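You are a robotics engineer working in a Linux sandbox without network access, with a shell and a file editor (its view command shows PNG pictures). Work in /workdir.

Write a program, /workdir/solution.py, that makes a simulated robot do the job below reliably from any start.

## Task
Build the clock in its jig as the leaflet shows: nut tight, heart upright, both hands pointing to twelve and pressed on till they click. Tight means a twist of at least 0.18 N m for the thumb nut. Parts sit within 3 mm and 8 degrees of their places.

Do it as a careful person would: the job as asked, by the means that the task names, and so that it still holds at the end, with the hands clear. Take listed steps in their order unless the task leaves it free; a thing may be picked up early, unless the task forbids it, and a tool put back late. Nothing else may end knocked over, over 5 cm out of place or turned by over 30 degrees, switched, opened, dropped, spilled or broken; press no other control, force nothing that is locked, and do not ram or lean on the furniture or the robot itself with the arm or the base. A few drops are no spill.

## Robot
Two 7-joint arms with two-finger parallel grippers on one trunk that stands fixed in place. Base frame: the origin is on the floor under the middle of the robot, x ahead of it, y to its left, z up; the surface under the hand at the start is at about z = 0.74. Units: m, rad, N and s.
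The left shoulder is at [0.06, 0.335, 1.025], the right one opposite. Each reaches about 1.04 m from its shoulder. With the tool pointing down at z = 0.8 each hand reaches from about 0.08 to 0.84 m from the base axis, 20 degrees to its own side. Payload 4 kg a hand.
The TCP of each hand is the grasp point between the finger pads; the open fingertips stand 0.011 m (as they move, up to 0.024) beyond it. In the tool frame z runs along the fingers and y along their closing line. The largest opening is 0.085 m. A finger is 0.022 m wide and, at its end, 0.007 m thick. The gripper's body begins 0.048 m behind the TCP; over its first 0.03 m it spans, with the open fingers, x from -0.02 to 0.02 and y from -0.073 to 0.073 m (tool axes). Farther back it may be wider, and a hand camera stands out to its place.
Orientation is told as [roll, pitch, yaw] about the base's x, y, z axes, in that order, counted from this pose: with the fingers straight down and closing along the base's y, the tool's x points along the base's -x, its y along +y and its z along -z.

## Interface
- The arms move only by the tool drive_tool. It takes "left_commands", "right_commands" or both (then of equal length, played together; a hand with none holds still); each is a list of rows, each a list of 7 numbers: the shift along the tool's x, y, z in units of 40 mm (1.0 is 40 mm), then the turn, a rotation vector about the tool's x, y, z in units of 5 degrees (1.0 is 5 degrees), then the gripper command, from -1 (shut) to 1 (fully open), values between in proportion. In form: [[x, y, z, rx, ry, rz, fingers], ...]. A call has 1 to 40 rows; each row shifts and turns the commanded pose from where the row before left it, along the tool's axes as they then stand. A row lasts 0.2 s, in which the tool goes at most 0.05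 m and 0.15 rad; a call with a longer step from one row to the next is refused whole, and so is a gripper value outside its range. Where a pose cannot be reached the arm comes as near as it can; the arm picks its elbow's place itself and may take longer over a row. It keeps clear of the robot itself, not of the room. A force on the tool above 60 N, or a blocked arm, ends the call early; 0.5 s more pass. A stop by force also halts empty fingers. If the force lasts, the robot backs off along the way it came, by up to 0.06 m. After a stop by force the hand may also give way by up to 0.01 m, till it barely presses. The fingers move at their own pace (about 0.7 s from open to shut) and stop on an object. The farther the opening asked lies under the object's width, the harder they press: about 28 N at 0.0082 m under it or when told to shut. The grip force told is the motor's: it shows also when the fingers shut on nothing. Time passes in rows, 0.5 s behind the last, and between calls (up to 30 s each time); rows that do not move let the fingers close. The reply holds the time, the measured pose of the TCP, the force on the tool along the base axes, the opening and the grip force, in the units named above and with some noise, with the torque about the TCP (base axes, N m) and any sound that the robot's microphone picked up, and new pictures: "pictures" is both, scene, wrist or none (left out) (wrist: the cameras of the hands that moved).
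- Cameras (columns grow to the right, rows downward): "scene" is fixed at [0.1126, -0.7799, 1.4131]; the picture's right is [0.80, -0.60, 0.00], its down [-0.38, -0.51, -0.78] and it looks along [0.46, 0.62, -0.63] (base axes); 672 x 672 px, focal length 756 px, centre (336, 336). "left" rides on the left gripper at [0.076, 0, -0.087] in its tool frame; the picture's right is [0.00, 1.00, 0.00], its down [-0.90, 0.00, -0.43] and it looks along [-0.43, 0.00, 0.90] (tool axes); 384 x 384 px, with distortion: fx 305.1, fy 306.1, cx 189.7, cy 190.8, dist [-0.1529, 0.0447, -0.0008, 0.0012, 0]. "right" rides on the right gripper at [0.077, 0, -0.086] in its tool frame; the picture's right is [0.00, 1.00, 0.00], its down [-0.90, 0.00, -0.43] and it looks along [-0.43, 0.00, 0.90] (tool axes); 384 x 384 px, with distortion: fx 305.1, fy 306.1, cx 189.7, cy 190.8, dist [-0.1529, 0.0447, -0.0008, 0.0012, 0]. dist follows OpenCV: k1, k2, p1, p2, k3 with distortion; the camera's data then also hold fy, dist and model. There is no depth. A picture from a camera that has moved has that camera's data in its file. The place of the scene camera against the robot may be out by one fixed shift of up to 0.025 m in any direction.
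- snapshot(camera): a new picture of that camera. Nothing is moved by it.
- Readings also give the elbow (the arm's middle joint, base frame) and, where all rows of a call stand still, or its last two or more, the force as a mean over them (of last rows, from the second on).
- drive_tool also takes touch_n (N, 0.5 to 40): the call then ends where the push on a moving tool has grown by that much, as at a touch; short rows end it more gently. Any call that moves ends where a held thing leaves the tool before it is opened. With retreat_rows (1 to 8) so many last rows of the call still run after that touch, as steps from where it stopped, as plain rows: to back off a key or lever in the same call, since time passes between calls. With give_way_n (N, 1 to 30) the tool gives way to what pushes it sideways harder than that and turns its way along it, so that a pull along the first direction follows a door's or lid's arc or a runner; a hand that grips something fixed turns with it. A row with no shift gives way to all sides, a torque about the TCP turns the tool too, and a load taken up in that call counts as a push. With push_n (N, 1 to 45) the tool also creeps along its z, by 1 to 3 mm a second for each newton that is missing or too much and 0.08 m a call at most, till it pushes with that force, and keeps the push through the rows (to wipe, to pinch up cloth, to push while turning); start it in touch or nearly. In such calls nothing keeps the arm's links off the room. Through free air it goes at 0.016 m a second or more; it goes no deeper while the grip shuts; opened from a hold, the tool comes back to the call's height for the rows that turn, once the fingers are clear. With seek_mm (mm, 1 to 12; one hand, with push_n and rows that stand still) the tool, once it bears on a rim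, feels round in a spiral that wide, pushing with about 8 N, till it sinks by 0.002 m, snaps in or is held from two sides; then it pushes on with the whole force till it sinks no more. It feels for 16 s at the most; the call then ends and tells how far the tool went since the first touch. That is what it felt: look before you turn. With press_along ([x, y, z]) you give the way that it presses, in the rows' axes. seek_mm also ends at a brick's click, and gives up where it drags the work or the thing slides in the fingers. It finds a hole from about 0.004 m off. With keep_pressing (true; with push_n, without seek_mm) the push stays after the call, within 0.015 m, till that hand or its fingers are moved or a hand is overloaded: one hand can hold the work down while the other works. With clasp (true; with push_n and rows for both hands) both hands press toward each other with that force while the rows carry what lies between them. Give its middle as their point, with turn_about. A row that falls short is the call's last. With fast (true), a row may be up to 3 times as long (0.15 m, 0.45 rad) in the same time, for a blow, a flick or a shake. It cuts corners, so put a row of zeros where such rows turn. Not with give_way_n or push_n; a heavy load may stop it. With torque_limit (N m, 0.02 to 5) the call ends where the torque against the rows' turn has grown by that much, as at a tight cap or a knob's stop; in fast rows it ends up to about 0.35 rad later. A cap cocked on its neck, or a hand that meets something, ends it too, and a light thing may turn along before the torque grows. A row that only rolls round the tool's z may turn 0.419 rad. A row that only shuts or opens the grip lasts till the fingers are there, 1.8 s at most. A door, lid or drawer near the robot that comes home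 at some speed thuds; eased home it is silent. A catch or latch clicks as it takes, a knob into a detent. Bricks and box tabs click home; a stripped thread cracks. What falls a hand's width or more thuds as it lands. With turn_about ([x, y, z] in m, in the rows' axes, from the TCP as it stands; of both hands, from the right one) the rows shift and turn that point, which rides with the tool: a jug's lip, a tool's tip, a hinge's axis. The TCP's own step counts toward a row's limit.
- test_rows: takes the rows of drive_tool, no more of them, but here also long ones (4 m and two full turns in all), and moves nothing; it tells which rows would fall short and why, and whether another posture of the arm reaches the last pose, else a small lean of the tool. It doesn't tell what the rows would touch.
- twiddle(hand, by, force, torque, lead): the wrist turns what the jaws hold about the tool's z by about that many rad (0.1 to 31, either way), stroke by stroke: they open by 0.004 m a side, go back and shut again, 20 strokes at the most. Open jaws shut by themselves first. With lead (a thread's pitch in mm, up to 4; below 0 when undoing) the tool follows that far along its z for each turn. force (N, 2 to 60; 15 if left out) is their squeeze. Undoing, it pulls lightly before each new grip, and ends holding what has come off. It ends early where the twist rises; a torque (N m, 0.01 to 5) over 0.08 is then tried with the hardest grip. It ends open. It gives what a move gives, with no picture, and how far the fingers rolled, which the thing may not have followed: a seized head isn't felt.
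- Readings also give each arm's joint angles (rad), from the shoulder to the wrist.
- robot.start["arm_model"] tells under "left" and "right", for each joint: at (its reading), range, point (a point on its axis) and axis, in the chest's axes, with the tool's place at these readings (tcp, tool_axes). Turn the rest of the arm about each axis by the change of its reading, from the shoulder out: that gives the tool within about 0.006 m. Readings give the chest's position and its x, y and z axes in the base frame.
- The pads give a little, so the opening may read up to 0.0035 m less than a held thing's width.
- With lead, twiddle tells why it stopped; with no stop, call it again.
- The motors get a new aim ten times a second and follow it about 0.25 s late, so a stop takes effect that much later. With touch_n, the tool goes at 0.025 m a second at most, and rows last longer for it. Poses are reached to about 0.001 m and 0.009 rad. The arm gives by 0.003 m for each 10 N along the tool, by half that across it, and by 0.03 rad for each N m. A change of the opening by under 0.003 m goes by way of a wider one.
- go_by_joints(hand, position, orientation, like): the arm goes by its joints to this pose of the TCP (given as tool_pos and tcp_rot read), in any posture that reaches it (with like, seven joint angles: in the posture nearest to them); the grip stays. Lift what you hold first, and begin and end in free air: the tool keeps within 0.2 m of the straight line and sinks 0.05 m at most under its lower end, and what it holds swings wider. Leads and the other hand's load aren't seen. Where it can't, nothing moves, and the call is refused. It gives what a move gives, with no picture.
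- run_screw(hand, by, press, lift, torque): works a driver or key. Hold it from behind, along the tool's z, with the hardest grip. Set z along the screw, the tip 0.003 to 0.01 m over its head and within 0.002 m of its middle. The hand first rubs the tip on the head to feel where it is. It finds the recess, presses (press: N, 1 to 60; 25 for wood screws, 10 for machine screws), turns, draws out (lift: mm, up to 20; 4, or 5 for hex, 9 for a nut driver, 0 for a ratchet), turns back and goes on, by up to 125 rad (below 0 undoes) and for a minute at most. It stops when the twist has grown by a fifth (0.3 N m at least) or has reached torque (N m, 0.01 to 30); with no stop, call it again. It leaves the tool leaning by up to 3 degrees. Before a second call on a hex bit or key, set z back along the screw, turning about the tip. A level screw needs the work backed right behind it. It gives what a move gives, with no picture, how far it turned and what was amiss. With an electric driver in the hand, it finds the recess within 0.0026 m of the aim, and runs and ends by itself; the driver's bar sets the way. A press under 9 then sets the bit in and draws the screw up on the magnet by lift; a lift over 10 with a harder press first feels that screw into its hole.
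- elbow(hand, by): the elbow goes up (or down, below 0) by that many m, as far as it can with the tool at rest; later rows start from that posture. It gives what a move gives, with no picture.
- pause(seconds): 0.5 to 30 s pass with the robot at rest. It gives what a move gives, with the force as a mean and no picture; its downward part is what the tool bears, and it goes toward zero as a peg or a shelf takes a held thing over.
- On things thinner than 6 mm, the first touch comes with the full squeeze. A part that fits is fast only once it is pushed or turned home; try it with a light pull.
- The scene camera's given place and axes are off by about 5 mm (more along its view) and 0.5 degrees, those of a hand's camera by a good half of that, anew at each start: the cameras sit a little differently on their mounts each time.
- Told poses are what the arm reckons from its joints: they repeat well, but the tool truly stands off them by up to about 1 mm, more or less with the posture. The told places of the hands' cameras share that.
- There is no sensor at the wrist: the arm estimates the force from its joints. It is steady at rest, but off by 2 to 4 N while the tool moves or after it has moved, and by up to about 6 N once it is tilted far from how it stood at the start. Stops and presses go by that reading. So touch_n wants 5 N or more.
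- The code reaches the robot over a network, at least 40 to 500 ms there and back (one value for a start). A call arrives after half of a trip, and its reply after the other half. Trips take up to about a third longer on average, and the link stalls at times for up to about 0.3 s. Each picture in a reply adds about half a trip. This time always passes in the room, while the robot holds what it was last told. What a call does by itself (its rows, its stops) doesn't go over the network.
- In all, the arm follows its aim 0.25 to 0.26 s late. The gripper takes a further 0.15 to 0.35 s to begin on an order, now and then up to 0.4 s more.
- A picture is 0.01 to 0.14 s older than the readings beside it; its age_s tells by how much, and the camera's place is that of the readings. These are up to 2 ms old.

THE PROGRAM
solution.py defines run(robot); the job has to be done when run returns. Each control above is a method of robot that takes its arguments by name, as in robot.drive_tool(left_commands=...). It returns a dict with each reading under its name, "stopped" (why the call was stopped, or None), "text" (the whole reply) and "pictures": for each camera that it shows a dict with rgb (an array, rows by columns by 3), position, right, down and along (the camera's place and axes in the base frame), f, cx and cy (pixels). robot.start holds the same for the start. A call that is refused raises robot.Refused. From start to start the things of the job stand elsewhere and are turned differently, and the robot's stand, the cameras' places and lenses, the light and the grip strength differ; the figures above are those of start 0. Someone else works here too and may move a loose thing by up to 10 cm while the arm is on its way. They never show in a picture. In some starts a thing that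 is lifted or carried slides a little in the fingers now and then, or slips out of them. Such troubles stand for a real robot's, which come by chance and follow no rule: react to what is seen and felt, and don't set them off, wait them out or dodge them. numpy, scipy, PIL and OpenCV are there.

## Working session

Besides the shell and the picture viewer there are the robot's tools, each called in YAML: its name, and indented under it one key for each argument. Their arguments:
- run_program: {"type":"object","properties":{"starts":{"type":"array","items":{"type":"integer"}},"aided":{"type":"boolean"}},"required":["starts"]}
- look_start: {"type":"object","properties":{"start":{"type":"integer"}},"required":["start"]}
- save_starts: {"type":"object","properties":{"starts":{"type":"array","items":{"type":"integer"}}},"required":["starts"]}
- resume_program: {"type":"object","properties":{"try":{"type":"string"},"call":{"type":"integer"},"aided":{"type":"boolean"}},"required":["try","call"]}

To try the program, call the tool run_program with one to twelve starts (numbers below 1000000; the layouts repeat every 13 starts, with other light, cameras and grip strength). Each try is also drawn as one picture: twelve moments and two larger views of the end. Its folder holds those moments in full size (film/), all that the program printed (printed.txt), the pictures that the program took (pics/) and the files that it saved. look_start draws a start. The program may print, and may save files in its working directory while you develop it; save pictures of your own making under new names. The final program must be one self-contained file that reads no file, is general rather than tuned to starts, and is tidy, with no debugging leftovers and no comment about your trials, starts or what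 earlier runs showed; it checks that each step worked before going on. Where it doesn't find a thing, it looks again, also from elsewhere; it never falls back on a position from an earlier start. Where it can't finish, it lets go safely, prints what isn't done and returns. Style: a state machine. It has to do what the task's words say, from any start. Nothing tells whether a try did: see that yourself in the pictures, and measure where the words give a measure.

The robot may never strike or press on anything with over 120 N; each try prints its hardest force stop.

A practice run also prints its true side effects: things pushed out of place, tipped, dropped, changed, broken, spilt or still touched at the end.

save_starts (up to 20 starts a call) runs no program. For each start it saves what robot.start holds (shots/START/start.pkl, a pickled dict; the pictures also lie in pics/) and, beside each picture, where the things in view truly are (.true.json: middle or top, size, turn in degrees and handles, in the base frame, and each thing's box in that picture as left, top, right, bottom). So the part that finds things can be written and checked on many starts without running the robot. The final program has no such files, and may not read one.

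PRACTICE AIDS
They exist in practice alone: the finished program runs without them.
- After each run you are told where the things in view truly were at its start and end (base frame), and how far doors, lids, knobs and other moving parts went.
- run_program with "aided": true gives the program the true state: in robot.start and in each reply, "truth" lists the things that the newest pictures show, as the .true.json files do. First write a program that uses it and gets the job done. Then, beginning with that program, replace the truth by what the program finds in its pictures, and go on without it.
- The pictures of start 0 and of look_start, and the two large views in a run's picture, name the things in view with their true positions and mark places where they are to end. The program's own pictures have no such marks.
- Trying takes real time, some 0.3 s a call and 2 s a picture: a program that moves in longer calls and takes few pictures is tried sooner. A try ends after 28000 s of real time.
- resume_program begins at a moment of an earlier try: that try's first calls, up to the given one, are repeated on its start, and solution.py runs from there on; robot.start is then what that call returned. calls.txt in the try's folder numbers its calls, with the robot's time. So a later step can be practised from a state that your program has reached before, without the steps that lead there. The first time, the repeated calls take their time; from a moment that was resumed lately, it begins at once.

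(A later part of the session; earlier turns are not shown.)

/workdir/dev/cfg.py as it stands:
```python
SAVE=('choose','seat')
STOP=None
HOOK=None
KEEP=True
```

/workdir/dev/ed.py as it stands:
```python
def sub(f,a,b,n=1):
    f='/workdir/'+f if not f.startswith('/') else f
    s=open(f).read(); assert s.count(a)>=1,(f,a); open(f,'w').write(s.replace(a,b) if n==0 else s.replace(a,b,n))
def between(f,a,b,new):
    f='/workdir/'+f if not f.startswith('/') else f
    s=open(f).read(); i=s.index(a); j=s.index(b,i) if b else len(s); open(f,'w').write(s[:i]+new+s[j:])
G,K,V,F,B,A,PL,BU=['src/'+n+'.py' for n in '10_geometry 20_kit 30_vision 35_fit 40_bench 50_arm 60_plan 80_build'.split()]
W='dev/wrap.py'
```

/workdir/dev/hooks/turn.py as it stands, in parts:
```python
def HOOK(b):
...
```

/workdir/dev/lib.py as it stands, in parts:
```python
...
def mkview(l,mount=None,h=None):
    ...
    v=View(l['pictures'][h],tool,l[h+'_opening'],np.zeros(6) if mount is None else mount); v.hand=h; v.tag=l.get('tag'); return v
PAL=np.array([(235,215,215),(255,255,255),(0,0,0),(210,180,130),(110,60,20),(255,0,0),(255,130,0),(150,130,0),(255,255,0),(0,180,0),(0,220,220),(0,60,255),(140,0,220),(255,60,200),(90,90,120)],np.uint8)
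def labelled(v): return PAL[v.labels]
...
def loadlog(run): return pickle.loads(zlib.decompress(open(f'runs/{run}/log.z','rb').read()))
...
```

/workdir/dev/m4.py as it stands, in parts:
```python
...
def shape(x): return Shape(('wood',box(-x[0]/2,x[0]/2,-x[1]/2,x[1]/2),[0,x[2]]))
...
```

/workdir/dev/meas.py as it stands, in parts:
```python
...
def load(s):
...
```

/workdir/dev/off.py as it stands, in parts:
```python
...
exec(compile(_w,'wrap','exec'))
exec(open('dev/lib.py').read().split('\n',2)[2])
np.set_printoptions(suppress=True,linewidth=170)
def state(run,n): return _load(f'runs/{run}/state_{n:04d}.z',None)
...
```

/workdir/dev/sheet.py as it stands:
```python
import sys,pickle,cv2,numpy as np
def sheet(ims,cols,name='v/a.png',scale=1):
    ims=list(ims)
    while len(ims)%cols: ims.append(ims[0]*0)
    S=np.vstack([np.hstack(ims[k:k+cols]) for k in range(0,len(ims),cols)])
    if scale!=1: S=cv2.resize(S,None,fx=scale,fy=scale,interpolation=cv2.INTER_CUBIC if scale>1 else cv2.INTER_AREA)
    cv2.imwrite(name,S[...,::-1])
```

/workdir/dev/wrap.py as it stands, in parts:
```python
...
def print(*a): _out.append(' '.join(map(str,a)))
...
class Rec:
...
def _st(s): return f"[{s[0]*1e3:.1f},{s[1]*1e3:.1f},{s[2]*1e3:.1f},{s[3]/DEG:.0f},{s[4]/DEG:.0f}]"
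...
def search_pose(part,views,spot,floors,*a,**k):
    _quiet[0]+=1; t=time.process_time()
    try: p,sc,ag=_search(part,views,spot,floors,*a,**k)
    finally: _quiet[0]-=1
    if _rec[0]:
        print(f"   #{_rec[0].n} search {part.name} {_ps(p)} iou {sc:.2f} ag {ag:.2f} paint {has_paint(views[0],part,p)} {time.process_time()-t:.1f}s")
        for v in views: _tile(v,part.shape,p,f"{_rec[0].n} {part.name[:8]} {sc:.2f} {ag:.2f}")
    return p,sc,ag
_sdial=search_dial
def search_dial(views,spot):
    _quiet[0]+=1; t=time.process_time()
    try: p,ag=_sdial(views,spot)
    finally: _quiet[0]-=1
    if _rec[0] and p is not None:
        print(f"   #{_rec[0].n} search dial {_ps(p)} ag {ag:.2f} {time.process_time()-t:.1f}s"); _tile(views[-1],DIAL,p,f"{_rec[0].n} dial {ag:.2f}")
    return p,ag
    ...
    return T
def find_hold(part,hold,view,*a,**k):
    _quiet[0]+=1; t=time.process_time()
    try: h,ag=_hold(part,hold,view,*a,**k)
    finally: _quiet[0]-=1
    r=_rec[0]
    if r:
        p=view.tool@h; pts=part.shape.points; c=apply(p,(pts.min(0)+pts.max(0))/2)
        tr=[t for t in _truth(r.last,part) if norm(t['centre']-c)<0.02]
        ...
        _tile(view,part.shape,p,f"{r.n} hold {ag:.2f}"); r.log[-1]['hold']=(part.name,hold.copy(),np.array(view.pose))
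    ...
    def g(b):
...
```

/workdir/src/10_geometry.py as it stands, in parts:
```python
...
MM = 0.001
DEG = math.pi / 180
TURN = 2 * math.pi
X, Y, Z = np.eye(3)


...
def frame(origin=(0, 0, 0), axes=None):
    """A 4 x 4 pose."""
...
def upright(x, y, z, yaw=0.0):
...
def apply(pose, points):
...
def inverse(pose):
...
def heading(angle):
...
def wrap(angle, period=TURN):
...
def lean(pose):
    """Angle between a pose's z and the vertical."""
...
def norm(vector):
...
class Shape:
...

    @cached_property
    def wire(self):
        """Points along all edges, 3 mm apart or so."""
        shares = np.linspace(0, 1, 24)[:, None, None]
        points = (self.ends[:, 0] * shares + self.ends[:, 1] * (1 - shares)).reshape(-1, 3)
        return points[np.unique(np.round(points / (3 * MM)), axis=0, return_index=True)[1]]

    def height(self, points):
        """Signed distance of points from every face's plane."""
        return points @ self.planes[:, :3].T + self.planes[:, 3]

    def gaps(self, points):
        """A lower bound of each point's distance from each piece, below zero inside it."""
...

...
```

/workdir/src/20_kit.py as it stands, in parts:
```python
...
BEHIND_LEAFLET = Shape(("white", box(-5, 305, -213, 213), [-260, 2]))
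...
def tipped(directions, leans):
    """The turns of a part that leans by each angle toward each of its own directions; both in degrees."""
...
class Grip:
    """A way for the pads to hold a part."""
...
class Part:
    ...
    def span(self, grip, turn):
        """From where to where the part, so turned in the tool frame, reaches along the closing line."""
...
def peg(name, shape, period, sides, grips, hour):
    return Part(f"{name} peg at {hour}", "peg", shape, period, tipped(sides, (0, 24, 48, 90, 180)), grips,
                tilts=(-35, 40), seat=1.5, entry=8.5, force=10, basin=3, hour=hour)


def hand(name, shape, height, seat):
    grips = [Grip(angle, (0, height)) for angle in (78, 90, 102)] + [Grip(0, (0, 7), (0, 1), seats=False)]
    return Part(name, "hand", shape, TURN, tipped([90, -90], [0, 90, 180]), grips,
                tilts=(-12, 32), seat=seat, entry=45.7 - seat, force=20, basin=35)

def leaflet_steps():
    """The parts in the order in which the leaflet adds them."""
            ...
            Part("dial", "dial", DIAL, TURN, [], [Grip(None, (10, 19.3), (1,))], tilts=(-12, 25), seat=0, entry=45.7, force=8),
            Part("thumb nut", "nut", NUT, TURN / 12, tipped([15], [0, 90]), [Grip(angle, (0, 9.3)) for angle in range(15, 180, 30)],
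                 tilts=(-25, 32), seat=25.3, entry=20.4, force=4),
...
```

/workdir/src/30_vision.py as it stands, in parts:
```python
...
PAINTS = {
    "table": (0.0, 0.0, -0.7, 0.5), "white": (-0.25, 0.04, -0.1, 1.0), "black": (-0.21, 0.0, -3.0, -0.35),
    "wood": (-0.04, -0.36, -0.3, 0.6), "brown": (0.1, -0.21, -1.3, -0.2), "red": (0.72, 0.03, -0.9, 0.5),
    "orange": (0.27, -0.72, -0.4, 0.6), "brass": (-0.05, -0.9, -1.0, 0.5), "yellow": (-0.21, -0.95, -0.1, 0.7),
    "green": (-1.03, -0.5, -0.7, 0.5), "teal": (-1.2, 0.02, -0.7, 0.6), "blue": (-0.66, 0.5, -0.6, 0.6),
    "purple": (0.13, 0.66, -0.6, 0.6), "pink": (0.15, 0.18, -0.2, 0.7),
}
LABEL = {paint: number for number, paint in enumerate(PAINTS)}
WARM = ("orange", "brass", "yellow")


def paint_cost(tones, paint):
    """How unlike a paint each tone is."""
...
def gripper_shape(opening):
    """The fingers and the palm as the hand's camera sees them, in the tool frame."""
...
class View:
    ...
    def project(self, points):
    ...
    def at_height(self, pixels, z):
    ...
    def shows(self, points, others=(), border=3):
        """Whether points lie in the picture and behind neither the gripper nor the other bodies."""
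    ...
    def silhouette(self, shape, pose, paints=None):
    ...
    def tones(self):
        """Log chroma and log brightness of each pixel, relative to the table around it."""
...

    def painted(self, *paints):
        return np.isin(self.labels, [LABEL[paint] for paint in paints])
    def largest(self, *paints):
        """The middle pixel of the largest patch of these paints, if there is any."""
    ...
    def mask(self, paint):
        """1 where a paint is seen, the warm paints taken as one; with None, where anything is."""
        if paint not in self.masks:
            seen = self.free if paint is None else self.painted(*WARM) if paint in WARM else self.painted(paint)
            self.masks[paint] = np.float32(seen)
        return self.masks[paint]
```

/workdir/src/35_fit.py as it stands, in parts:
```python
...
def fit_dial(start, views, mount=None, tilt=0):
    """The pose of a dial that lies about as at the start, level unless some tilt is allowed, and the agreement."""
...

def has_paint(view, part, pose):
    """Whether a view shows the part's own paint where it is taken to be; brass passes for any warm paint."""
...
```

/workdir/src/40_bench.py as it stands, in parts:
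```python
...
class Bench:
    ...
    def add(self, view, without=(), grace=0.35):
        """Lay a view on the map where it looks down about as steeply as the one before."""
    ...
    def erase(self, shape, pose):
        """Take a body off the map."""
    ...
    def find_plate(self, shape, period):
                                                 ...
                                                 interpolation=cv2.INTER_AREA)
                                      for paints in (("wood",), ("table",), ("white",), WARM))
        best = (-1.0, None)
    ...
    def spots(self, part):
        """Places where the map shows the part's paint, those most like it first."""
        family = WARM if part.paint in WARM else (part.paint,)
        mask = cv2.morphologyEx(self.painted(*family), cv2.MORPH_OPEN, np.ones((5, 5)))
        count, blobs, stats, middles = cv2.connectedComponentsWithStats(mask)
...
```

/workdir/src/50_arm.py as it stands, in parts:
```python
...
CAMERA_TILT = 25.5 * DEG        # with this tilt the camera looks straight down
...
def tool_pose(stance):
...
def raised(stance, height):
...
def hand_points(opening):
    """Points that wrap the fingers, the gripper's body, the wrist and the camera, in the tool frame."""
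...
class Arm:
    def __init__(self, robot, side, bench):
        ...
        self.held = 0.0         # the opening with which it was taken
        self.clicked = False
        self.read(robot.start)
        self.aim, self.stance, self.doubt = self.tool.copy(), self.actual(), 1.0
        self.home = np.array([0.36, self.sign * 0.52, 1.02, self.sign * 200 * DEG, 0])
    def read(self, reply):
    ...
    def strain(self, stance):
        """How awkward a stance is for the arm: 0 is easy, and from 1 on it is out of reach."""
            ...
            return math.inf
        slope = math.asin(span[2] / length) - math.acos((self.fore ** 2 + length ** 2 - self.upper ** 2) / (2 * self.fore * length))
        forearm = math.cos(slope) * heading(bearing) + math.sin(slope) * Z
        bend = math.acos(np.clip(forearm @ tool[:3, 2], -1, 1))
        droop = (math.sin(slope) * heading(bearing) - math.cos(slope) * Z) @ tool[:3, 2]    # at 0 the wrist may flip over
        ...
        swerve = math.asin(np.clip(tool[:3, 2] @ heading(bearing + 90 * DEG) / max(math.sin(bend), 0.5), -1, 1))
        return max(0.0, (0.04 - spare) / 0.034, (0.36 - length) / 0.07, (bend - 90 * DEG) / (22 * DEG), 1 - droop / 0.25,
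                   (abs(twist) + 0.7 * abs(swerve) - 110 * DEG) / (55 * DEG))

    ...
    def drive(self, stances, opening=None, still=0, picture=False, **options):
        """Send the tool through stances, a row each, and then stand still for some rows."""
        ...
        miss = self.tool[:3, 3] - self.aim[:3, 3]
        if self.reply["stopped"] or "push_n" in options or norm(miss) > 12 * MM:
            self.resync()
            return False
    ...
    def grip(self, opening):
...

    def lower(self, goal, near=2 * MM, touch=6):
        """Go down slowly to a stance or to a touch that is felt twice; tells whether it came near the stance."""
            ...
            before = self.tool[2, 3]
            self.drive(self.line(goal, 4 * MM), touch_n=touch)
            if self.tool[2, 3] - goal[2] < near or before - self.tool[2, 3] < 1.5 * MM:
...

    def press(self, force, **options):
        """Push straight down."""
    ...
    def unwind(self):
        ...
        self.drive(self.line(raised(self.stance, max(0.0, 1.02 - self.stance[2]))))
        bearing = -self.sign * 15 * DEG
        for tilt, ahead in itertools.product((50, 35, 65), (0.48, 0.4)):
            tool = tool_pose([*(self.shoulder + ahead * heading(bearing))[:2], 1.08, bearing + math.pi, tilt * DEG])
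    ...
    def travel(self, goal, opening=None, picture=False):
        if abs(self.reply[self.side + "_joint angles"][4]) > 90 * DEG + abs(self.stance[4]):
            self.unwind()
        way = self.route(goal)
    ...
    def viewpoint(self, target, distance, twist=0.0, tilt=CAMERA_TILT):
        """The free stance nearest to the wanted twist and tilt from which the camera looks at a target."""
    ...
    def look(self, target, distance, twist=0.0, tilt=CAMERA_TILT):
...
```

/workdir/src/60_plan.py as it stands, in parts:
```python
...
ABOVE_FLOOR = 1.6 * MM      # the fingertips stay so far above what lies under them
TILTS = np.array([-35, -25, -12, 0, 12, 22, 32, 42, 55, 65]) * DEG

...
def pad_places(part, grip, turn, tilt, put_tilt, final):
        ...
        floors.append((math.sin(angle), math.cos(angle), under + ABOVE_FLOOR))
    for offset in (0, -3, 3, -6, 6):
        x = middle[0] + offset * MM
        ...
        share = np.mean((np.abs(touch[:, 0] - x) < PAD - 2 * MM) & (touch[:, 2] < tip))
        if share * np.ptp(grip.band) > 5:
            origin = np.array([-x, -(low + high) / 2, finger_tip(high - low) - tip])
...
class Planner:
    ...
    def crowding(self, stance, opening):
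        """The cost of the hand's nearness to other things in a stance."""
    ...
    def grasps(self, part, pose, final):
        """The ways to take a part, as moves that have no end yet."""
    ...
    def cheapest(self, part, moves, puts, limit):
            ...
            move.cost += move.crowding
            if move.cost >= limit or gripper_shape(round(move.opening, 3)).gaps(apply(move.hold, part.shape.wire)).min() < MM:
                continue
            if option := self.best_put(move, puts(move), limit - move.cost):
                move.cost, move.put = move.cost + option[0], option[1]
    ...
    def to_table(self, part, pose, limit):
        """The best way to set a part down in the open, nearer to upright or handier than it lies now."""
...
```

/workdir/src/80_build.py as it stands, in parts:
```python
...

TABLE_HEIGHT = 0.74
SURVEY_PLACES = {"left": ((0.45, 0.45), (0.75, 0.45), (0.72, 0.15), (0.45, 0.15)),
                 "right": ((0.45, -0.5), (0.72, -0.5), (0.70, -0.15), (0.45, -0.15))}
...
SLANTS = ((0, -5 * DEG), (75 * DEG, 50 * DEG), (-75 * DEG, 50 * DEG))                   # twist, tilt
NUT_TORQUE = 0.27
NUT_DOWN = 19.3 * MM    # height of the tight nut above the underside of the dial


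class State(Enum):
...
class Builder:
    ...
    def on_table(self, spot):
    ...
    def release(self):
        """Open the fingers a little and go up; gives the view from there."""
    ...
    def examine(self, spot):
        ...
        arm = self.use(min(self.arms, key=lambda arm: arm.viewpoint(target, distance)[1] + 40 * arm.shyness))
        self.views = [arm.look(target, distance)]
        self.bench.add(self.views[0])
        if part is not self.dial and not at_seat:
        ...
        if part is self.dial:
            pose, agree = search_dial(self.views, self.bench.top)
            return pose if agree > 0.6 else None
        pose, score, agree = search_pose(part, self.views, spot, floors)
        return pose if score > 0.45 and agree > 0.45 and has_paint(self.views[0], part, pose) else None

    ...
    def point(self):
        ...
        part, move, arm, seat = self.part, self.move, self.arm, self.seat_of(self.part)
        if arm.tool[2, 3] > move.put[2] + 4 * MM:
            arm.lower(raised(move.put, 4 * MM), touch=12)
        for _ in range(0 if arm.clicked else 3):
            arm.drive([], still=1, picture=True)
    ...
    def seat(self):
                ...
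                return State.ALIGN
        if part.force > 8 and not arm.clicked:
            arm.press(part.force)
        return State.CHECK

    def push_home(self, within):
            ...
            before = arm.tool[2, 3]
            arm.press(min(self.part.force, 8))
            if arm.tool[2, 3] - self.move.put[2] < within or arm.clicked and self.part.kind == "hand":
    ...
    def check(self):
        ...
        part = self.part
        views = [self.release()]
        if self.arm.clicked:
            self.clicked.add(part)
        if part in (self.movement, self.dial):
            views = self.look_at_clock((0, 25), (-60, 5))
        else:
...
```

View /workdir/v/a.png

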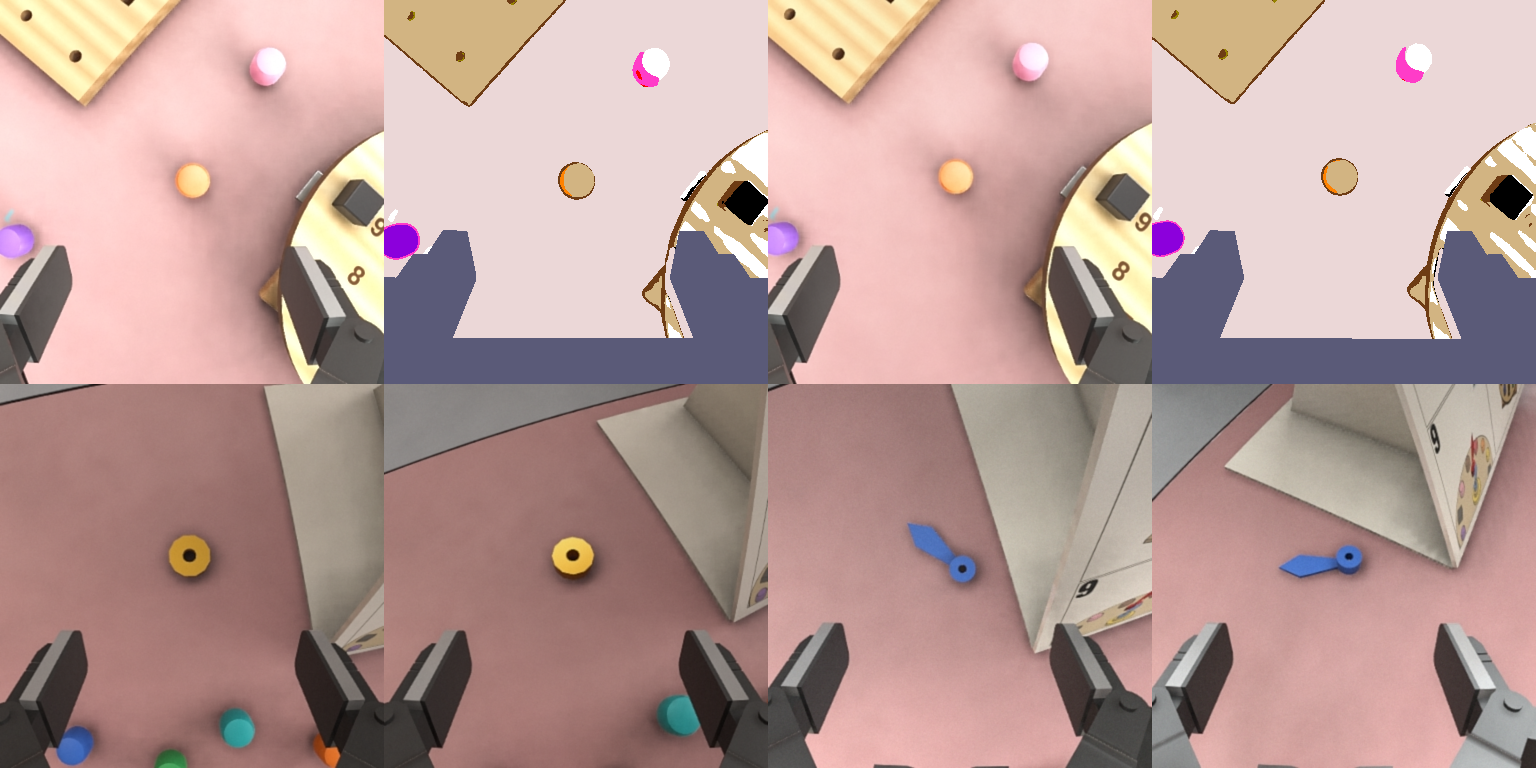

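```bash
cd /workdir && cat > dev/collect.py <<'E'
exec(open('dev/off.py').read())
parts={p.name:p for p in leaflet_steps()}
D=[]
def grab(run,v,part,pose,n):
    ins=cv2.erode(np.uint8(v.silhouette(part.shape,pose,[part.paint])&v.free),np.ones((5,5)))>0
    out=cv2.dilate(np.uint8(v.silhouette(part.shape,pose)),np.ones((61,61)))>0
    tab=out&(v.labels==LABEL['table'])
    if ins.sum()>60 and tab.sum()>300:
        rgb=cv2.GaussianBlur(v.rgb,(0,0),0.7)
        D.append(dict(run=run,n=n,paint=part.paint,name=part.name,px=rgb[ins][::3],table=np.median(rgb[tab],0),tones=v.tones[ins][::3]))
for r in sorted(glob.glob('runs/01[1235]_*')):
    run=r[5:]
    if not os.path.exists(r+'/log.z'): continue
    L={l['n']:l for l in loadlog(run)}
    for m in re.finditer(r'#(\d+) search (.*?) \(([-\d.]+),([-\d.]+),([-\d.]+) yaw([-\d.]+) lean([-\d.]+)\) iou ([\d.]+) ag ([\d.]+) paint (\w+)',open(r+'/debug.txt').read()):
        n=int(m[1]); part=parts[m[2]]
        if float(m[7])>1 or float(m[8])<0.7 or m[10]!='True' or part.kind=='movement': continue
        pose=upright(*[float(m[k])*MM for k in (3,4,5)],float(m[6])*DEG)
        for k in (n-1,n):
            if k in L: grab(run,mkview(L[k]),part,pose,k)
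    if run=='015_start2':
        for k,l in L.items():
            if k>=185:
                v=mkview(l)
                for name,xy in (('orange peg at 1',(0.617,0.125)),('pink peg at 10',(0.701,0.135)),('purple peg at 8',(0.516,0.186)),('blue peg at 7',(0.527,0.368)),('brown peg at 11',(0.779,0.443))):
                    pose=upright(*xy,0.74)
                    if v.shows(apply(pose,parts[name].shape.points)).all() and k%3==0: grab(run,v,parts[name],pose,k)
pickle.dump(D,open('dev/paints.pkl','wb')); print(len(D))
E
python3 dev/collect.py; python3 - <<'E'
import pickle,numpy as np,glob
np.set_printoptions(suppress=True,linewidth=170,precision=2)
D=pickle.load(open('/workdir/dev/paints.pkl','rb'))
for p in ('orange','pink','yellow'):
    ds=sorted([d for d in D if d['paint']==p],key=lambda d:d['table'][1])
    for d in ds[::max(1,len(ds)//7)]+ds[-2:]:
        i=np.argsort(d['px'].sum(1))[int(0.7*len(d['px']))]
        print(p,d['run'],d['n'],d['table'].round(),d['px'][i].round(),d['tones'][i])
T=[]
for s in range(33):
    st=pickle.load(open(f'/workdir/shots/{s}/start.pkl','rb'))
    row=[]
    for c in ('left','right'):
        im=np.array(st['pictures'][c]['rgb'],float).reshape(-1,3)+1
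        m=(im[:,0]/im[:,1]>1.1)&(abs(np.log(im[:,2]/im[:,1]))<0.16)&(im[:,1]>60)
        row.append(tuple(np.percentile(im[m],80,axis=0).astype(int).tolist()))
    T.append((s,*row))
print(sorted(T,key=lambda t:-max(t[1][1],t[2][1])))
E
```

```text
532
orange 013_start1 184 [142. 109. 106.] [255. 162.  68.] [ 0.2  -0.83  0.42]
orange 013_start5 191 [159. 123. 118.] [231. 137.  63.] [ 0.26 -0.72  0.36]
orange 015_start5 215 [162. 128. 124.] [218. 135.  70.] [ 0.24 -0.6   0.31]
orange 015_start10 204 [179. 132. 123.] [238. 139.  77.] [ 0.23 -0.51  0.28]
orange 013_start5 190 [171. 135. 131.] [232. 142.  70.] [ 0.25 -0.65  0.32]
orange 015_start2 228 [201. 145. 136.] [255. 171.  88.] [ 0.07 -0.58  0.26]
orange 015_start11 226 [221. 159. 148.] [255. 165.  82.] [ 0.1  -0.61  0.14]
orange 015_start2 192 [229. 180. 176.] [255. 230. 167.] [-0.12 -0.29  0.21]
orange 015_start2 192 [229. 180. 176.] [255. 230. 167.] [-0.12 -0.29  0.21]
orange 015_start2 213 [231. 185. 181.] [253. 222. 162.] [-0.07 -0.29  0.16]
pink 013_start4 211 [125.  94.  89.] [224. 143. 165.] [0.18 0.2  0.52]
pink 015_start6 256 [159. 116. 112.] [235. 147. 172.] [0.15 0.18 0.45]
pink 013_start8 206 [161. 122. 116.] [254. 164. 189.] [0.17 0.19 0.48]
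pink 013_start5 33 [161. 126. 123.] [218. 141. 165.] [0.19 0.18 0.3 ]
pink 015_start5 25 [167. 131. 128.] [233. 154. 180.] [0.18 0.18 0.34]
pink 015_start0 200 [169. 137. 142.] [253. 174. 211.] [0.16 0.16 0.41]
pink 015_start9 35 [186. 142. 139.] [248. 166. 191.] [0.13 0.16 0.32]
pink 015_start2 207 [201. 146. 137.] [255. 191. 211.] [-0.04  0.16  0.45]
pink 015_start12 193 [200. 158. 161.] [255. 195. 234.] [0.03 0.16 0.39]
pink 015_start2 192 [245. 197. 194.] [255. 253. 254.] [-0.2   0.02  0.27]
yellow 015_start7 203 [132. 102. 101.] [222. 192.  43.] [-0.1  -1.44  0.59]
yellow 015_start6 213 [169. 123. 119.] [247. 210.  62.] [-0.14 -1.15  0.52]
yellow 015_start12 155 [168. 132. 133.] [235. 217.  73.] [-0.16 -1.08  0.48]
yellow 015_start12 154 [174. 138. 140.] [238. 223.  84.] [-0.16 -0.97  0.49]
yellow 015_start2 179 [198. 142. 133.] [228. 214. 105.] [-0.26 -0.63  0.43]
yellow 013_start8 159 [188. 146. 137.] [253. 234.  75.] [-0.18 -1.06  0.47]
yellow 015_start11 191 [216. 155. 141.] [255. 251.  86.] [-0.32 -0.96  0.49]
yellow 013_start1 154 [202. 161. 157.] [254. 254. 113.] [-0.23 -0.77  0.45]
yellow 015_start0 160 [204. 166. 171.] [255. 255.  97.] [-0.2  -0.98  0.43]
yellow 015_start0 160 [204. 166. 171.] [255. 255.  97.] [-0.2  -0.98  0.43]
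yellow 015_start2 178 [227. 166. 155.] [253. 233. 152.] [-0.22 -0.36  0.34]
[(27, (247, 201, 198), (211, 166, 163)), (11, (256, 198, 185), (243, 181, 168)), (7, (245, 194, 194), (186, 150, 152)), (12, (240, 192, 194), (203, 163, 166)), (26, (235, 189, 192), (194, 155, 155)), (23, (238, 188, 182), (197, 149, 144)), (31, (230, 186, 183), (226, 176, 171)), (3, (239, 185, 176), (206, 160, 152)), (8, (234, 183, 177), (207, 164, 157)), (15, (224, 171, 168), (226, 182, 181)), (0, (185, 153, 161), (219, 181, 188)), (24, (216, 163, 156), (234, 181, 176)), (14, (230, 162, 149), (216, 179, 181)), (2, (230, 172, 162), (225, 177, 175)), (4, (227, 177, 169), (194, 155, 148)), (28, (204, 158, 156), (232, 176, 171)), (22, (205, 169, 176), (207, 175, 180)), (5, (232, 174, 168), (206, 163, 160)), (9, (218, 173, 169), (200, 156, 152)), (1, (215, 168, 164), (213, 172, 169)), (10, (218, 169, 166), (211, 159, 148)), (32, (239, 169, 159), (186, 139, 133)), (17, (220, 168, 163), (205, 160, 156)), (13, (206, 165, 162), (203, 156, 146)), (21, (217, 164, 156), (192, 140, 129)), (6, (202, 152, 144), (211, 161, 158)), (19, (196, 153, 156), (203, 161, 167)), (29, (225, 161, 149), (169, 133, 132)), (18, (213, 158, 152), (188, 141, 134)), (30, (201, 158, 160), (197, 153, 157)), (20, (206, 157, 144), (215, 155, 135)), (16, (205, 156, 154), (207, 156, 153)), (25, (191, 153, 157), (173, 135, 136))]
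```

```bash
cd /workdir && python3 - <<'E'
exec(open('/workdir/dev/ed.py').read())
sub(V,'''LABEL = {paint: number for number, paint in enumerate(PAINTS)}
''','''LABEL = {paint: number for number, paint in enumerate([*PAINTS, "glare"])}     # glare may hide any paint
''')
between(V,'''    @cached_property
    def labels(self):''','''    def painted(self''','''    @cached_property
    def labels(self):
        labels = np.where(self.free, np.argmin([paint_cost(self.tones, paint) for paint in PAINTS], 0), -1).astype(np.int8)
        pale = np.isin(labels, [LABEL["wood"], LABEL["white"]]) & (self.tones[..., 2] > -0.05)
        count, patches, stats, middles = cv2.connectedComponentsWithStats(cv2.morphologyEx(np.uint8(pale), cv2.MORPH_OPEN, np.ones((3, 3))))
        scale = np.linalg.norm(self.at_height(middles[1:], TABLE_HEIGHT) - self.eye, axis=1) / self.focal[0] if count > 1 else 0
        small = np.r_[False, stats[1:, [cv2.CC_STAT_WIDTH, cv2.CC_STAT_HEIGHT]].max(1) * scale < 34 * MM]
        return np.where(small[patches], LABEL["glare"], labels).astype(np.int8)

''')
sub(V,'''            seen = self.free if paint is None else self.painted(*WARM) if paint in WARM else self.painted(paint)
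''','''            seen = self.free if paint is None else self.painted(*family(paint))
''')
sub(V,'''        """1 where a paint is seen, the warm paints taken as one; with None, where anything is."""''','''        """1 where a paint may be seen; with None, where anything is."""''')
sub(V,'''def paint_cost(''','''def family(paint):
    """The labels that a paint may get."""
    return *(WARM if paint in WARM else [paint]), "glare"


def paint_cost(''')
sub(B,'''        family = WARM if part.paint in WARM else (part.paint,)
        mask = cv2.morphologyEx(self.painted(*family), cv2.MORPH_OPEN, np.ones((5, 5)))''','''        mask = cv2.morphologyEx(self.painted(*family(part.paint)), cv2.MORPH_OPEN, np.ones((5, 5)))''')
sub(B,'''("white",), WARM))''','''family("white"), WARM))''')
sub(BU,'''TABLE_HEIGHT = 0.74
''','')
sub(G,'''TURN = 2 * math.pi
''','''TURN = 2 * math.pi
TABLE_HEIGHT = 0.74
''')
sub('dev/lib.py','(255,60,200),','(255,60,200),(0,255,150),')
E
python3 - <<'E'
exec(open('/workdir/dev/off.py').read())
D=pickle.load(open('dev/paints.pkl','rb'))
import collections
def cls(t): return min(set(PAINTS)-{'brass'},key=lambda p:paint_cost(t,p))
for name,f in (('median',lambda t:np.median(t,0)),('dark30',lambda t:np.median(t[t[:,2]<=np.percentile(t[:,2],35)],0)),('deep',lambda t:np.median(t[np.hypot(t[:,0]+0.25,t[:,1])>=np.percentile(np.hypot(t[:,0]+0.25,t[:,1]),65)],0))):
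    bad=collections.Counter((d['paint'],cls(f(d['tones']))) for d in D if cls(f(d['tones']))!=d['paint'] and d['paint']!='brass')
    print(name,dict(bad))
ims=[]
for run,ns in (('015_start2',(192,178,179,213,4,5,8,9)),):
    L={l['n']:l for l in loadlog(run)}
    for n in ns:
        if n in L: v=mkview(L[n]); ims+=[v.rgb.astype(np.uint8),labelled(v)]
sheet(ims[:12],4)
E
```

```text
median {('black', 'table'): 1, ('orange', 'wood'): 2, ('pink', 'white'): 1}
dark30 {('black', 'table'): 1, ('red', 'pink'): 11, ('teal', 'table'): 1, ('teal', 'black'): 7, ('teal', 'white'): 7, ('green', 'white'): 3, ('yellow', 'wood'): 14, ('orange', 'brown'): 12, ('purple', 'pink'): 11, ('blue', 'table'): 5, ('blue', 'pink'): 1, ('red', 'table'): 5, ('green', 'black'): 4, ('blue', 'purple'): 4, ('blue', 'white'): 12, ('pink', 'table'): 3, ('purple', 'table'): 1, ('green', 'table'): 6, ('orange', 'table'): 1}
deep {('black', 'table'): 53, ('orange', 'wood'): 2, ('pink', 'table'): 1, ('black', 'wood'): 1, ('black', 'brown'): 1}
```

View /workdir/v/a.png

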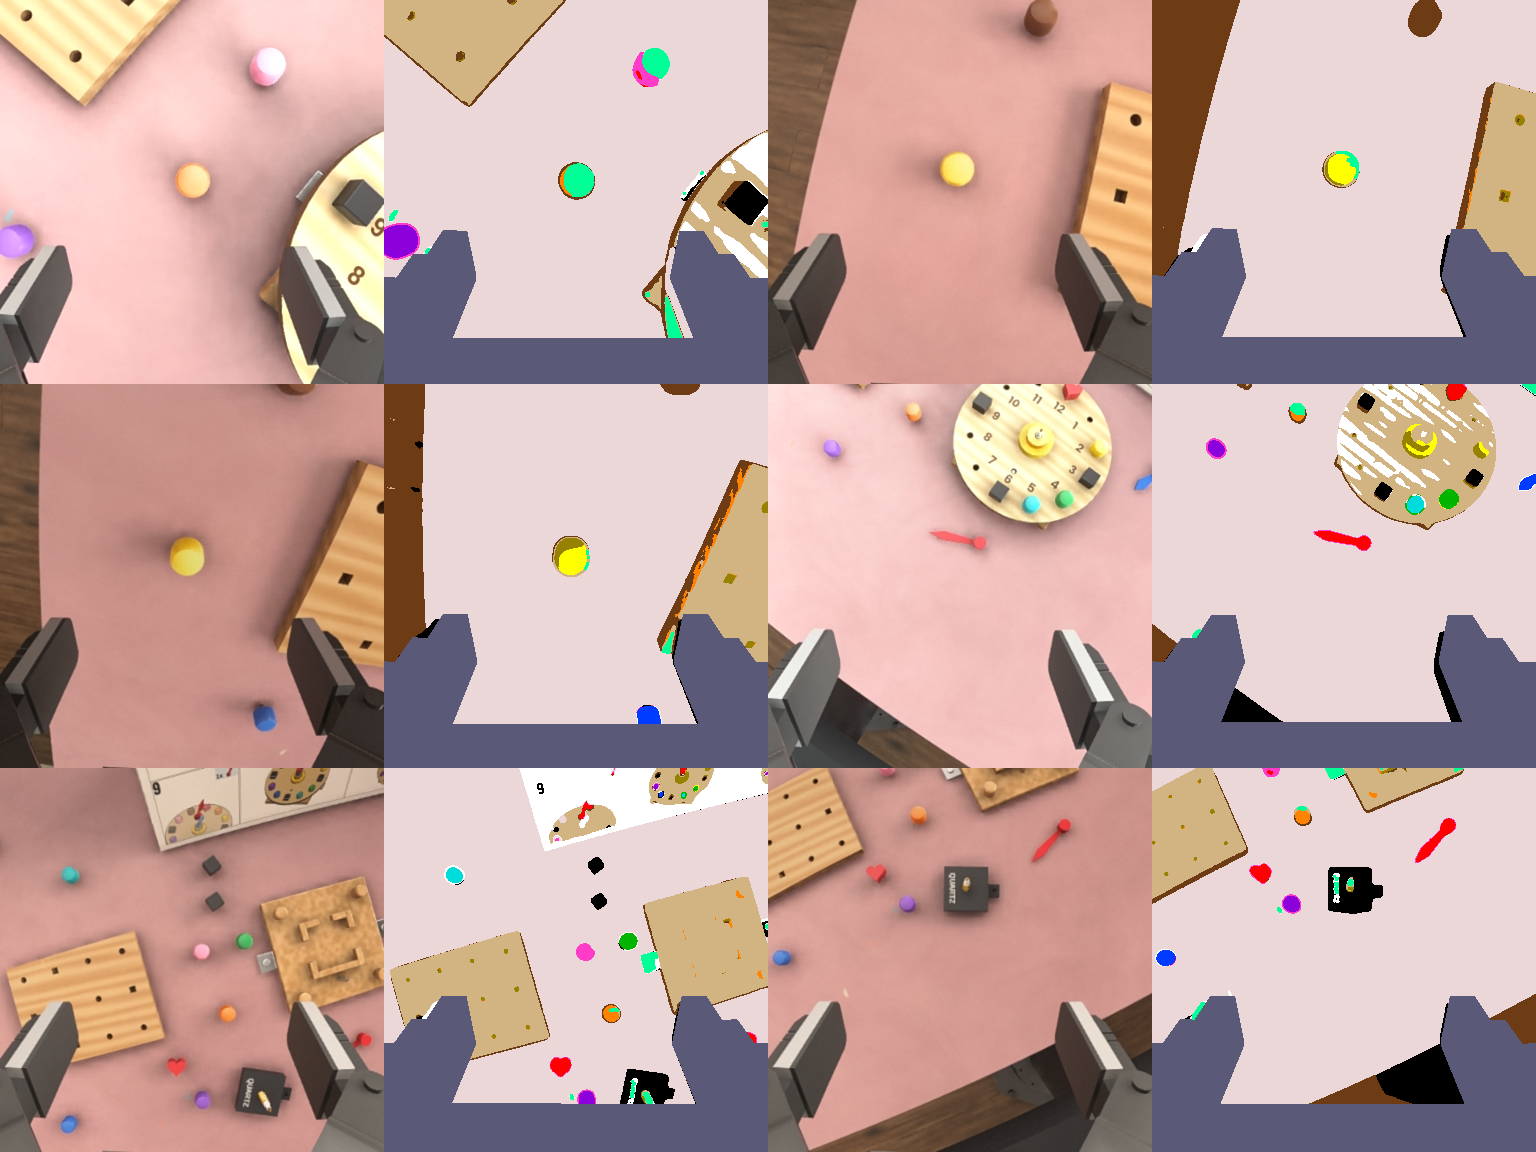

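```bash
cd /workdir && python3 - <<'E'
exec(open('/workdir/dev/ed.py').read())
between(V,'''        pale = np.isin(''','''    def painted(self''','''        pale = np.uint8(np.isin(labels, [LABEL["wood"], LABEL["white"]]) & (self.tones[..., 2] > -0.05))
        _, patches, stats, middles = cv2.connectedComponentsWithStats(cv2.morphologyEx(pale, cv2.MORPH_OPEN, np.ones((3, 3))))
        scale = np.linalg.norm(self.at_height(np.nan_to_num(middles), TABLE_HEIGHT) - self.eye, axis=1) / self.focal[0] / MM
        small = (stats[:, 2:4].max(1) * scale < 34) & (stats[:, cv2.CC_STAT_AREA] * scale ** 2 > 90)
        return np.where(small[patches], LABEL["glare"], labels).astype(np.int8)

''')
between(F,'def has_paint(','def find_hold','''def has_paint(views, part, pose):
    """Whether the view with the least glare shows the part's own paint on it; brass passes for any warm paint."""
    insides = [view.tones[cv2.erode(np.uint8(view.silhouette(part.shape, pose, [part.paint]) & view.free), np.ones((5, 5))) > 0]
               for view in views]
    tone = min((np.median(tones, axis=0) for tones in insides if len(tones)), key=lambda tone: tone[2], default=np.zeros(3))
    paint = min(set(PAINTS) - {"brass"}, key=lambda paint: paint_cost(tone, paint))
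    return paint == part.paint or part.paint == "brass" and paint in WARM


''')
sub(BU,'has_paint(self.views[0], part, pose)','has_paint(self.views, part, pose)')
sub(W,'has_paint(views[0],part,p)','has_paint(views,part,p)')
between(F,'def search_dial(','def has_paint','''def search_dial(views, spot):
    """The pose of the dial, lying on the table near a spot or propped on something, and the agreement."""
    hubs, best = [views[0].largest(*WARM), views[0].project(spot + 19 * MM * Z)], (None, 0.0)
    starts = [(0, np.eye(3)), *itertools.product((14, 28, 44), tipped(range(0, 360, 60), (0, 13)))]
    for (height, turn), hub in itertools.product(starts, [hub for hub in hubs if hub is not None]):
        start = frame(views[0].at_height(hub, spot[2] + (height + 19) * MM), turn) @ frame(-19 * MM * Z)
        best = max(best, fit_dial(start, views, tilt=8 if height else 0), key=lambda result: result[1])
        if best[1] > 0.8:
            break
    return best


''')
sub(BU,'search_dial(self.views, self.bench.top)','search_dial(self.views, self.on_table(spot))')
sub(BU,'''        self.views = [arm.look(target, distance)]
''','''        self.views = [arm.look(target, distance, 0, CAMERA_TILT + (0, -16, 16)[self.visits[State.SURVEY, part] % 3] * DEG)]
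''')
# click kept even if the release goes wrong; press eased off
sub(BU,'''        views = [self.release()]
        if self.arm.clicked:
            self.clicked.add(part)
''','''        if self.arm.clicked:
            self.clicked.add(part)
        views = [self.release()]
''')
sub(BU,'''        if part.force > 8 and not arm.clicked:
            arm.press(part.force)
''','''        if part.kind == "hand" and not arm.clicked:
            arm.press(CLICK_PUSH)
            arm.press(part.force)
''')
sub(BU,'arm.press(min(self.part.force, 8))','arm.press(self.part.force)')
sub(BU,'NUT_TORQUE = 0.27\n','NUT_TORQUE = 0.27\nCLICK_PUSH = 20\n')
sub(K,'entry=8.5, force=10,','entry=8.5, force=8,')
sub(K,'entry=45.7 - seat, force=20,','entry=45.7 - seat, force=8,')
sub(BU,'''        if arm.tool[2, 3] > move.put[2] + 4 * MM:
            arm.lower(raised(move.put, 4 * MM), touch=12)
''','''        short = raised(move.put, 4 * MM)
        if arm.tool[2, 3] > short[2] and not arm.lower(short) and not arm.clicked:
            arm.circle(np.r_[short[:2], arm.tool[2, 3] - 1.5 * MM, short[3:]])
            arm.lower(short)
''')
sub(A,'''    def lower(self, goal, near=2 * MM, touch=6):''','''    def lower(self, goal, near=2 * MM):''')
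sub(A,'''touch_n=touch)''','''touch_n=6)''')
sub(A,'''    def press(self''','''    def circle(self, middle):
        """Go round a stance in a small spiral, out and in again."""
        radii = 1.8 * MM * np.sin(np.linspace(0, math.pi, 20))
        self.drive([middle + np.r_[radius * heading(step * 50 * DEG), 0, 0] for step, radius in enumerate(radii)])

    def press(self''')
# posture
sub(A,'''        if self.reply["stopped"] or "push_n" in options or norm(miss) > 12 * MM:
''','''        ended = self.reply["stopped"] or "push_n" in options
        self.cramped |= not ended and norm(miss) > (20 if self.doubt > 1 else 12) * MM
        if ended or self.cramped:
''')
sub(A,'''        self.cramped |= not ended and norm(miss) > (20 if self.doubt > 1 else 12) * MM
        if ended or self.cramped:
''','''        short = not ended and norm(miss) > (20 if self.doubt > 1 else 12) * MM
        self.cramped |= short
        if ended or short:
''')
sub(A,'''        self.clicked = False
''','''        self.clicked = False
        self.cramped = False    # whether a move fell short with nothing in its way
''')
sub(A,'''        if abs(self.reply[self.side + "_joint angles"][4]) > 90 * DEG + abs(self.stance[4]):
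''','''        joints = np.abs(self.reply[self.side + "_joint angles"])
        if self.cramped or joints[0] > 115 * DEG or joints[4] > 90 * DEG + abs(self.stance[4]):
''')
sub(A,'''        bearing = -self.sign * 15 * DEG
''','''        bearing, self.cramped = -self.sign * 15 * DEG, False
''')
sub(A,'''        slope = math.asin(span[2] / length) - math.acos((self.fore ** 2 + length ** 2 - self.upper ** 2) / (2 * self.fore * length))
''','''        slope = math.asin(span[2] / length) - math.acos((self.fore ** 2 + length ** 2 - self.upper ** 2) / (2 * self.fore * length))
        ahead = norm(span[:2]) - self.fore * math.cos(slope)    # of the elbow; at 0 the shoulder may flip over
''')
sub(A,'''1 - droop / 0.25,
                   (abs(twist)''','''1 - droop / 0.25,
                   1.2 - ahead / 0.09, (abs(twist)''')
# grips on the hub at more angles
sub(K,'''    grips = [Grip(angle, (0, height)) for angle in (78, 90, 102)] + [Grip(0, (0, 7), (0, 1), seats=False)]
''','''    grips = [Grip(angle, (0, height), seats=abs(angle - 90) < 20) for angle in (78, 90, 102, 66, 114, 52, 128, 36, 144)]
    grips.append(Grip(0, (0, 7), (0, 1), seats=False))
''')
sub(PL,'''            if move.cost >= limit or gripper_shape(round(move.opening, 3)).gaps(apply(move.hold, part.shape.wire)).min() < MM:
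                continue
''','''            if move.cost >= limit or any(gripper_shape(round(opening, 3)).gaps(apply(move.hold, part.shape.wire)).min() < gap
                                         for opening, gap in ((move.opening, MM), (move.width + 3 * MM, 0))):
                continue
''')
sub('dev/wrap.py','''    try:
        if HOOK''','''    for a in b.arms: vars(a).setdefault('cramped',False)
    try:
        if HOOK''')
E
python3 - <<'E'
exec(open('/workdir/dev/off.py').read())
b=state('015_start10',300)
part=b.steps[-2]; pose=upright(0.8581,0.0963,0.74,33.5*DEG)
b.bench.erase(part.shape,pose)
def show(b,part,pose):
    ms=sorted(b.planner.grasps(part,pose,False),key=lambda m:m.cost+b.planner.crowding(m.grasp,m.width+0.005) if m.cost<99 else 1e9)
    for m in ms[:5]: print(round(m.cost,2),m.arm.side,m.grip.angle,_st(m.grasp),round(m.arm.strain(m.grasp),2),round(m.arm.strain(raised(m.grasp,0.06)),2),round(b.planner.crowding(m.grasp,m.width+0.005),1))
    t=time.time(); m=b.planner.to_table(part,pose,25); print(m and (m.cost,_st(m.grasp),_st(m.put),m.grip.angle),time.time()-t)
show(b,part,pose)
b=state('015_start6',65); part=b.nut; pose=upright(0.882,-0.0144,0.74,8*DEG); b.bench.erase(part.shape,pose); print(b.bench.leaflet[:3,3]); show(b,part,pose)
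for a in b.arms:
    print(a.strain(a.home),[ (_st(a.viewpoint(np.r_[p,0.74],0.4)[0])) for p in SURVEY_PLACES[a.side]])
E
```

```text
2.89 left 36 [851.3,98.8,767.9,160,32] 0.0 0.0 40.1
2.9 left 52 [850.9,96.9,767.9,176,32] 0.0 0.0 93.3
3.46 left 36 [852.4,98.4,768.1,160,22] 0.52 0.67 140.4
3.64 left 52 [852.0,96.8,768.1,176,22] 0.61 0.76 181.7
3.47 left 36 [855.4,97.3,768.1,160,22] 0.62 0.77 185.4
None 0.08860564231872559
[ 0.80566754 -0.29503499  0.73966154]
3.02 right 75 [873.4,-13.3,767.5,-7,-35] 0.96 0.93 126.8
7.02 right 75 [873.4,-13.3,767.5,-7,-35] 0.96 0.93 126.8
1.55 right 105 [875.2,-17.3,767.8,-157,32] 0.4 0.48 2718.1
inf right 15 [885.4,-22.4,767.5,-247,-35] inf inf 279283.1
inf left 15 [885.4,-22.4,767.5,113,-35] inf inf 279283.1
None 0.052758216857910156
0.5697599421702148 ['[430.3,-451.1,1028.4,-248,26]', '[668.8,-487.2,1028.4,-194,26]', '[649.3,-164.7,1028.4,-164,26]', '[400.3,-132.4,1028.4,-199,26]']
0.5424403172871289 ['[411.8,486.4,1028.4,136,26]', '[698.0,441.4,1028.4,189,26]', '[669.2,164.2,1028.4,164,26]', '[432.3,199.7,1028.4,110,26]']
```

```bash
cd /workdir && python3 - <<'E'
exec(open('/workdir/dev/ed.py').read())
sub(K,'''[Grip(angle, (0, 9.3)) for angle in range(15, 180, 30)]''','''[Grip(None, (0, 9.3))]''')
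sub(PL,'TILTS = np.array([-35, -25, -12, 0, 12, 22, 32, 42, 55, 65]) * DEG','TILTS = np.array([-35, -25, -12, 0, 12, 22, 32, 38, 45, 55, 65]) * DEG')
sub(PL,'''(0, -3, 3, -6, 6):''','''(0, -3, 3, -6, 6, -8, 8):''')
sub(PL,'''        if share * np.ptp(grip.band) > 5:''','''        if share * np.ptp(grip.band) > (5 if final else 4):''')
E
python3 - <<'E'
exec(open('/workdir/dev/off.py').read())
def show(b,part,pose):
    ms=sorted(b.planner.grasps(part,pose,False),key=lambda m:m.cost+b.planner.crowding(m.grasp,m.width+0.005) if m.cost<99 else 1e9)
    for m in ms[:5]:
        hp=hand_points(round(m.width+0.005,3)); g=BEHIND_LEAFLET.gaps(apply(inverse(b.bench.leaflet),apply(tool_pose(raised(m.grasp,0.0025)),hp)))[:,0]
        print(round(m.cost,2),m.arm.side,m.grip.angle,_st(m.grasp),round(m.arm.strain(m.grasp),2),round(m.arm.strain(raised(m.grasp,0.06)),2),round(b.planner.crowding(m.grasp,m.width+0.005),1),np.round(hp[g.argmin()]*1e3),round(g.min()*1e3,1),np.round(m.hold[:3,3]*1e3,1))
    t=time.time(); m=b.planner.to_table(part,pose,25); print(m and (m.cost,_st(m.grasp),_st(m.put),m.grip.angle),time.time()-t)
b=state('015_start10',300)
part=b.steps[-2]; pose=upright(0.8581,0.0963,0.74,33.5*DEG)
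b.bench.erase(part.shape,pose)
show(b,part,pose)
b=state('015_start6',65); part=b.nut; pose=upright(0.882,-0.0144,0.74,8*DEG); b.bench.erase(part.shape,pose); print(b.bench.leaflet[:3,3]); show(b,part,pose)
E
```

```text
4.8 left 36 [846.0,100.8,766.5,160,45] 0.97 0.58 9.2 [ 15.  40. -13.] 4.5 [-9.5 -0.  27.9]
9.04 left 36 [846.0,100.8,766.5,160,45] 0.97 0.58 9.2 [ 15.  40. -13.] 4.5 [-9.5 -0.  27.9]
4.37 left 36 [848.6,99.9,766.5,160,45] 0.94 0.55 14.7 [ 15.  40. -13.] 3.6 [-11.5  -0.   25.9]
8.61 left 36 [848.6,99.9,766.5,160,45] 0.94 0.55 14.7 [ 15.  40. -13.] 3.6 [-11.5  -0.   25.9]
3.08 left 36 [848.8,99.8,767.4,160,38] 0.0 0.0 21.8 [ 15.  40. -13.] 2.7 [-9.1 -0.  27.7]
(np.float64(15.556798330657088), '[846.0,100.8,766.5,160,45]', '[573.5,-388.8,766.5,120,45]', 36) 0.29454636573791504
[ 0.80566754 -0.29503499  0.73966154]
1.37 left None [875.5,-10.7,767.2,150,38] 0.08 0.12 0.0 [ 20.  73. -48.] 19.5 [-10.9  -0.   26.1]
1.55 right None [872.0,-11.7,766.3,-195,45] 0.43 0.4 0.0 [ 20.  73. -48.] 12.0 [-11.3   0.   25.9]
1.56 left None [874.7,-7.1,766.3,135,45] 0.0 0.0 0.0 [ 20.  73. -48.] 37.3 [-11.3  -0.   25.9]
1.56 left None [872.0,-11.7,766.3,165,45] 0.07 0.0 0.0 [ 20.  73. -48.] 12.0 [-11.3   0.   25.9]
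1.57 left None [873.0,-9.2,766.3,150,45] 0.09 0.0 0.0 [ 20.  73. -48.] 24.6 [-11.3  -0.   25.9]
(np.float64(2.2636753790025965), '[875.5,-10.7,767.2,150,38]', '[520.0,-102.5,767.2,90,38]', None) 0.22096014022827148
```

```bash
cd /workdir && cat > dev/feas.py <<'E'
exec(open('/workdir/dev/off.py').read())
b=state('015_start10',300); b.bench.labels[:]=0; b.bench.distances=None
print('leaflet',b.bench.leaflet[:3,3])
def cost(part,pose):
    best=math.inf
    for m in sorted(b.planner.grasps(part,pose,False),key=lambda m:m.cost):
        if m.cost>=min(best,25): break
        c=m.cost+b.planner.crowding(m.grasp,m.width+0.005)
        if c<best and all(gripper_shape(round(o,3)).gaps(apply(m.hold,part.shape.wire)).min()>=g for o,g in ((m.width+5*MM,MM),(m.width+3*MM,0))): best=c
    return best
ys=(0.075,0.09,0.11,0.14,0.2,0.3,0.5)
for part,yaws in ((b.steps[3],(0,22,45,67)),(b.steps[7],(0,)),(b.steps[-2],range(0,360,45))):
    print(part.name,ys)
    for x in (0.82,0.86,0.9,0.94):
        print(x,' | '.join(''.join('#' if c>23 else str(min(9,int(c))) for c in [cost(part,upright(x,y,0.74,a*DEG)) for a in yaws]) for y in ys))
E
time python3 dev/feas.py
```

```text
leaflet [ 0.79428494 -0.15431316  0.74044226]
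square peg at 3 (0.075, 0.09, 0.11, 0.14, 0.2, 0.3, 0.5)
0.82 #6## | 4112 | 0100 | 0000 | 0000 | 0000 | 0000
0.86 #9## | #11# | 1100 | 1100 | 0010 | 0010 | 0000
0.9 #### | ##1# | ##15 | 1#11 | 0110 | 0010 | 0011
0.94 #### | ##1# | ##1# | 1#11 | 1111 | 1111 | 1111
teal peg at 5 (0.075, 0.09, 0.11, 0.14, 0.2, 0.3, 0.5)
0.82 5 | 1 | 0 | 0 | 0 | 0 | 0
0.86 # | 1 | 1 | 1 | 0 | 0 | 1
0.9 # | 1 | 1 | 1 | 1 | 1 | 1
0.94 # | 1 | 1 | 1 | 1 | 1 | 1
hour hand (0.075, 0.09, 0.11, 0.14, 0.2, 0.3, 0.5)
0.82 #####9## | 24212421 | 02200220 | 01200120 | 01200120 | 00200020 | 00210021
0.86 ######## | 3#315#31 | 13211821 | 12211321 | 11211121 | 01210121 | 11211121
0.9 ######## | 3#314#31 | 3#313#31 | 12211#21 | 11211121 | 11211121 | 11311131
0.94 ######## | ##41##41 | 3#313#31 | 13311#31 | 12311231 | 11311131 | 11321142
real	0m37.625s
user	0m37.781s
sys	0m0.040s
```

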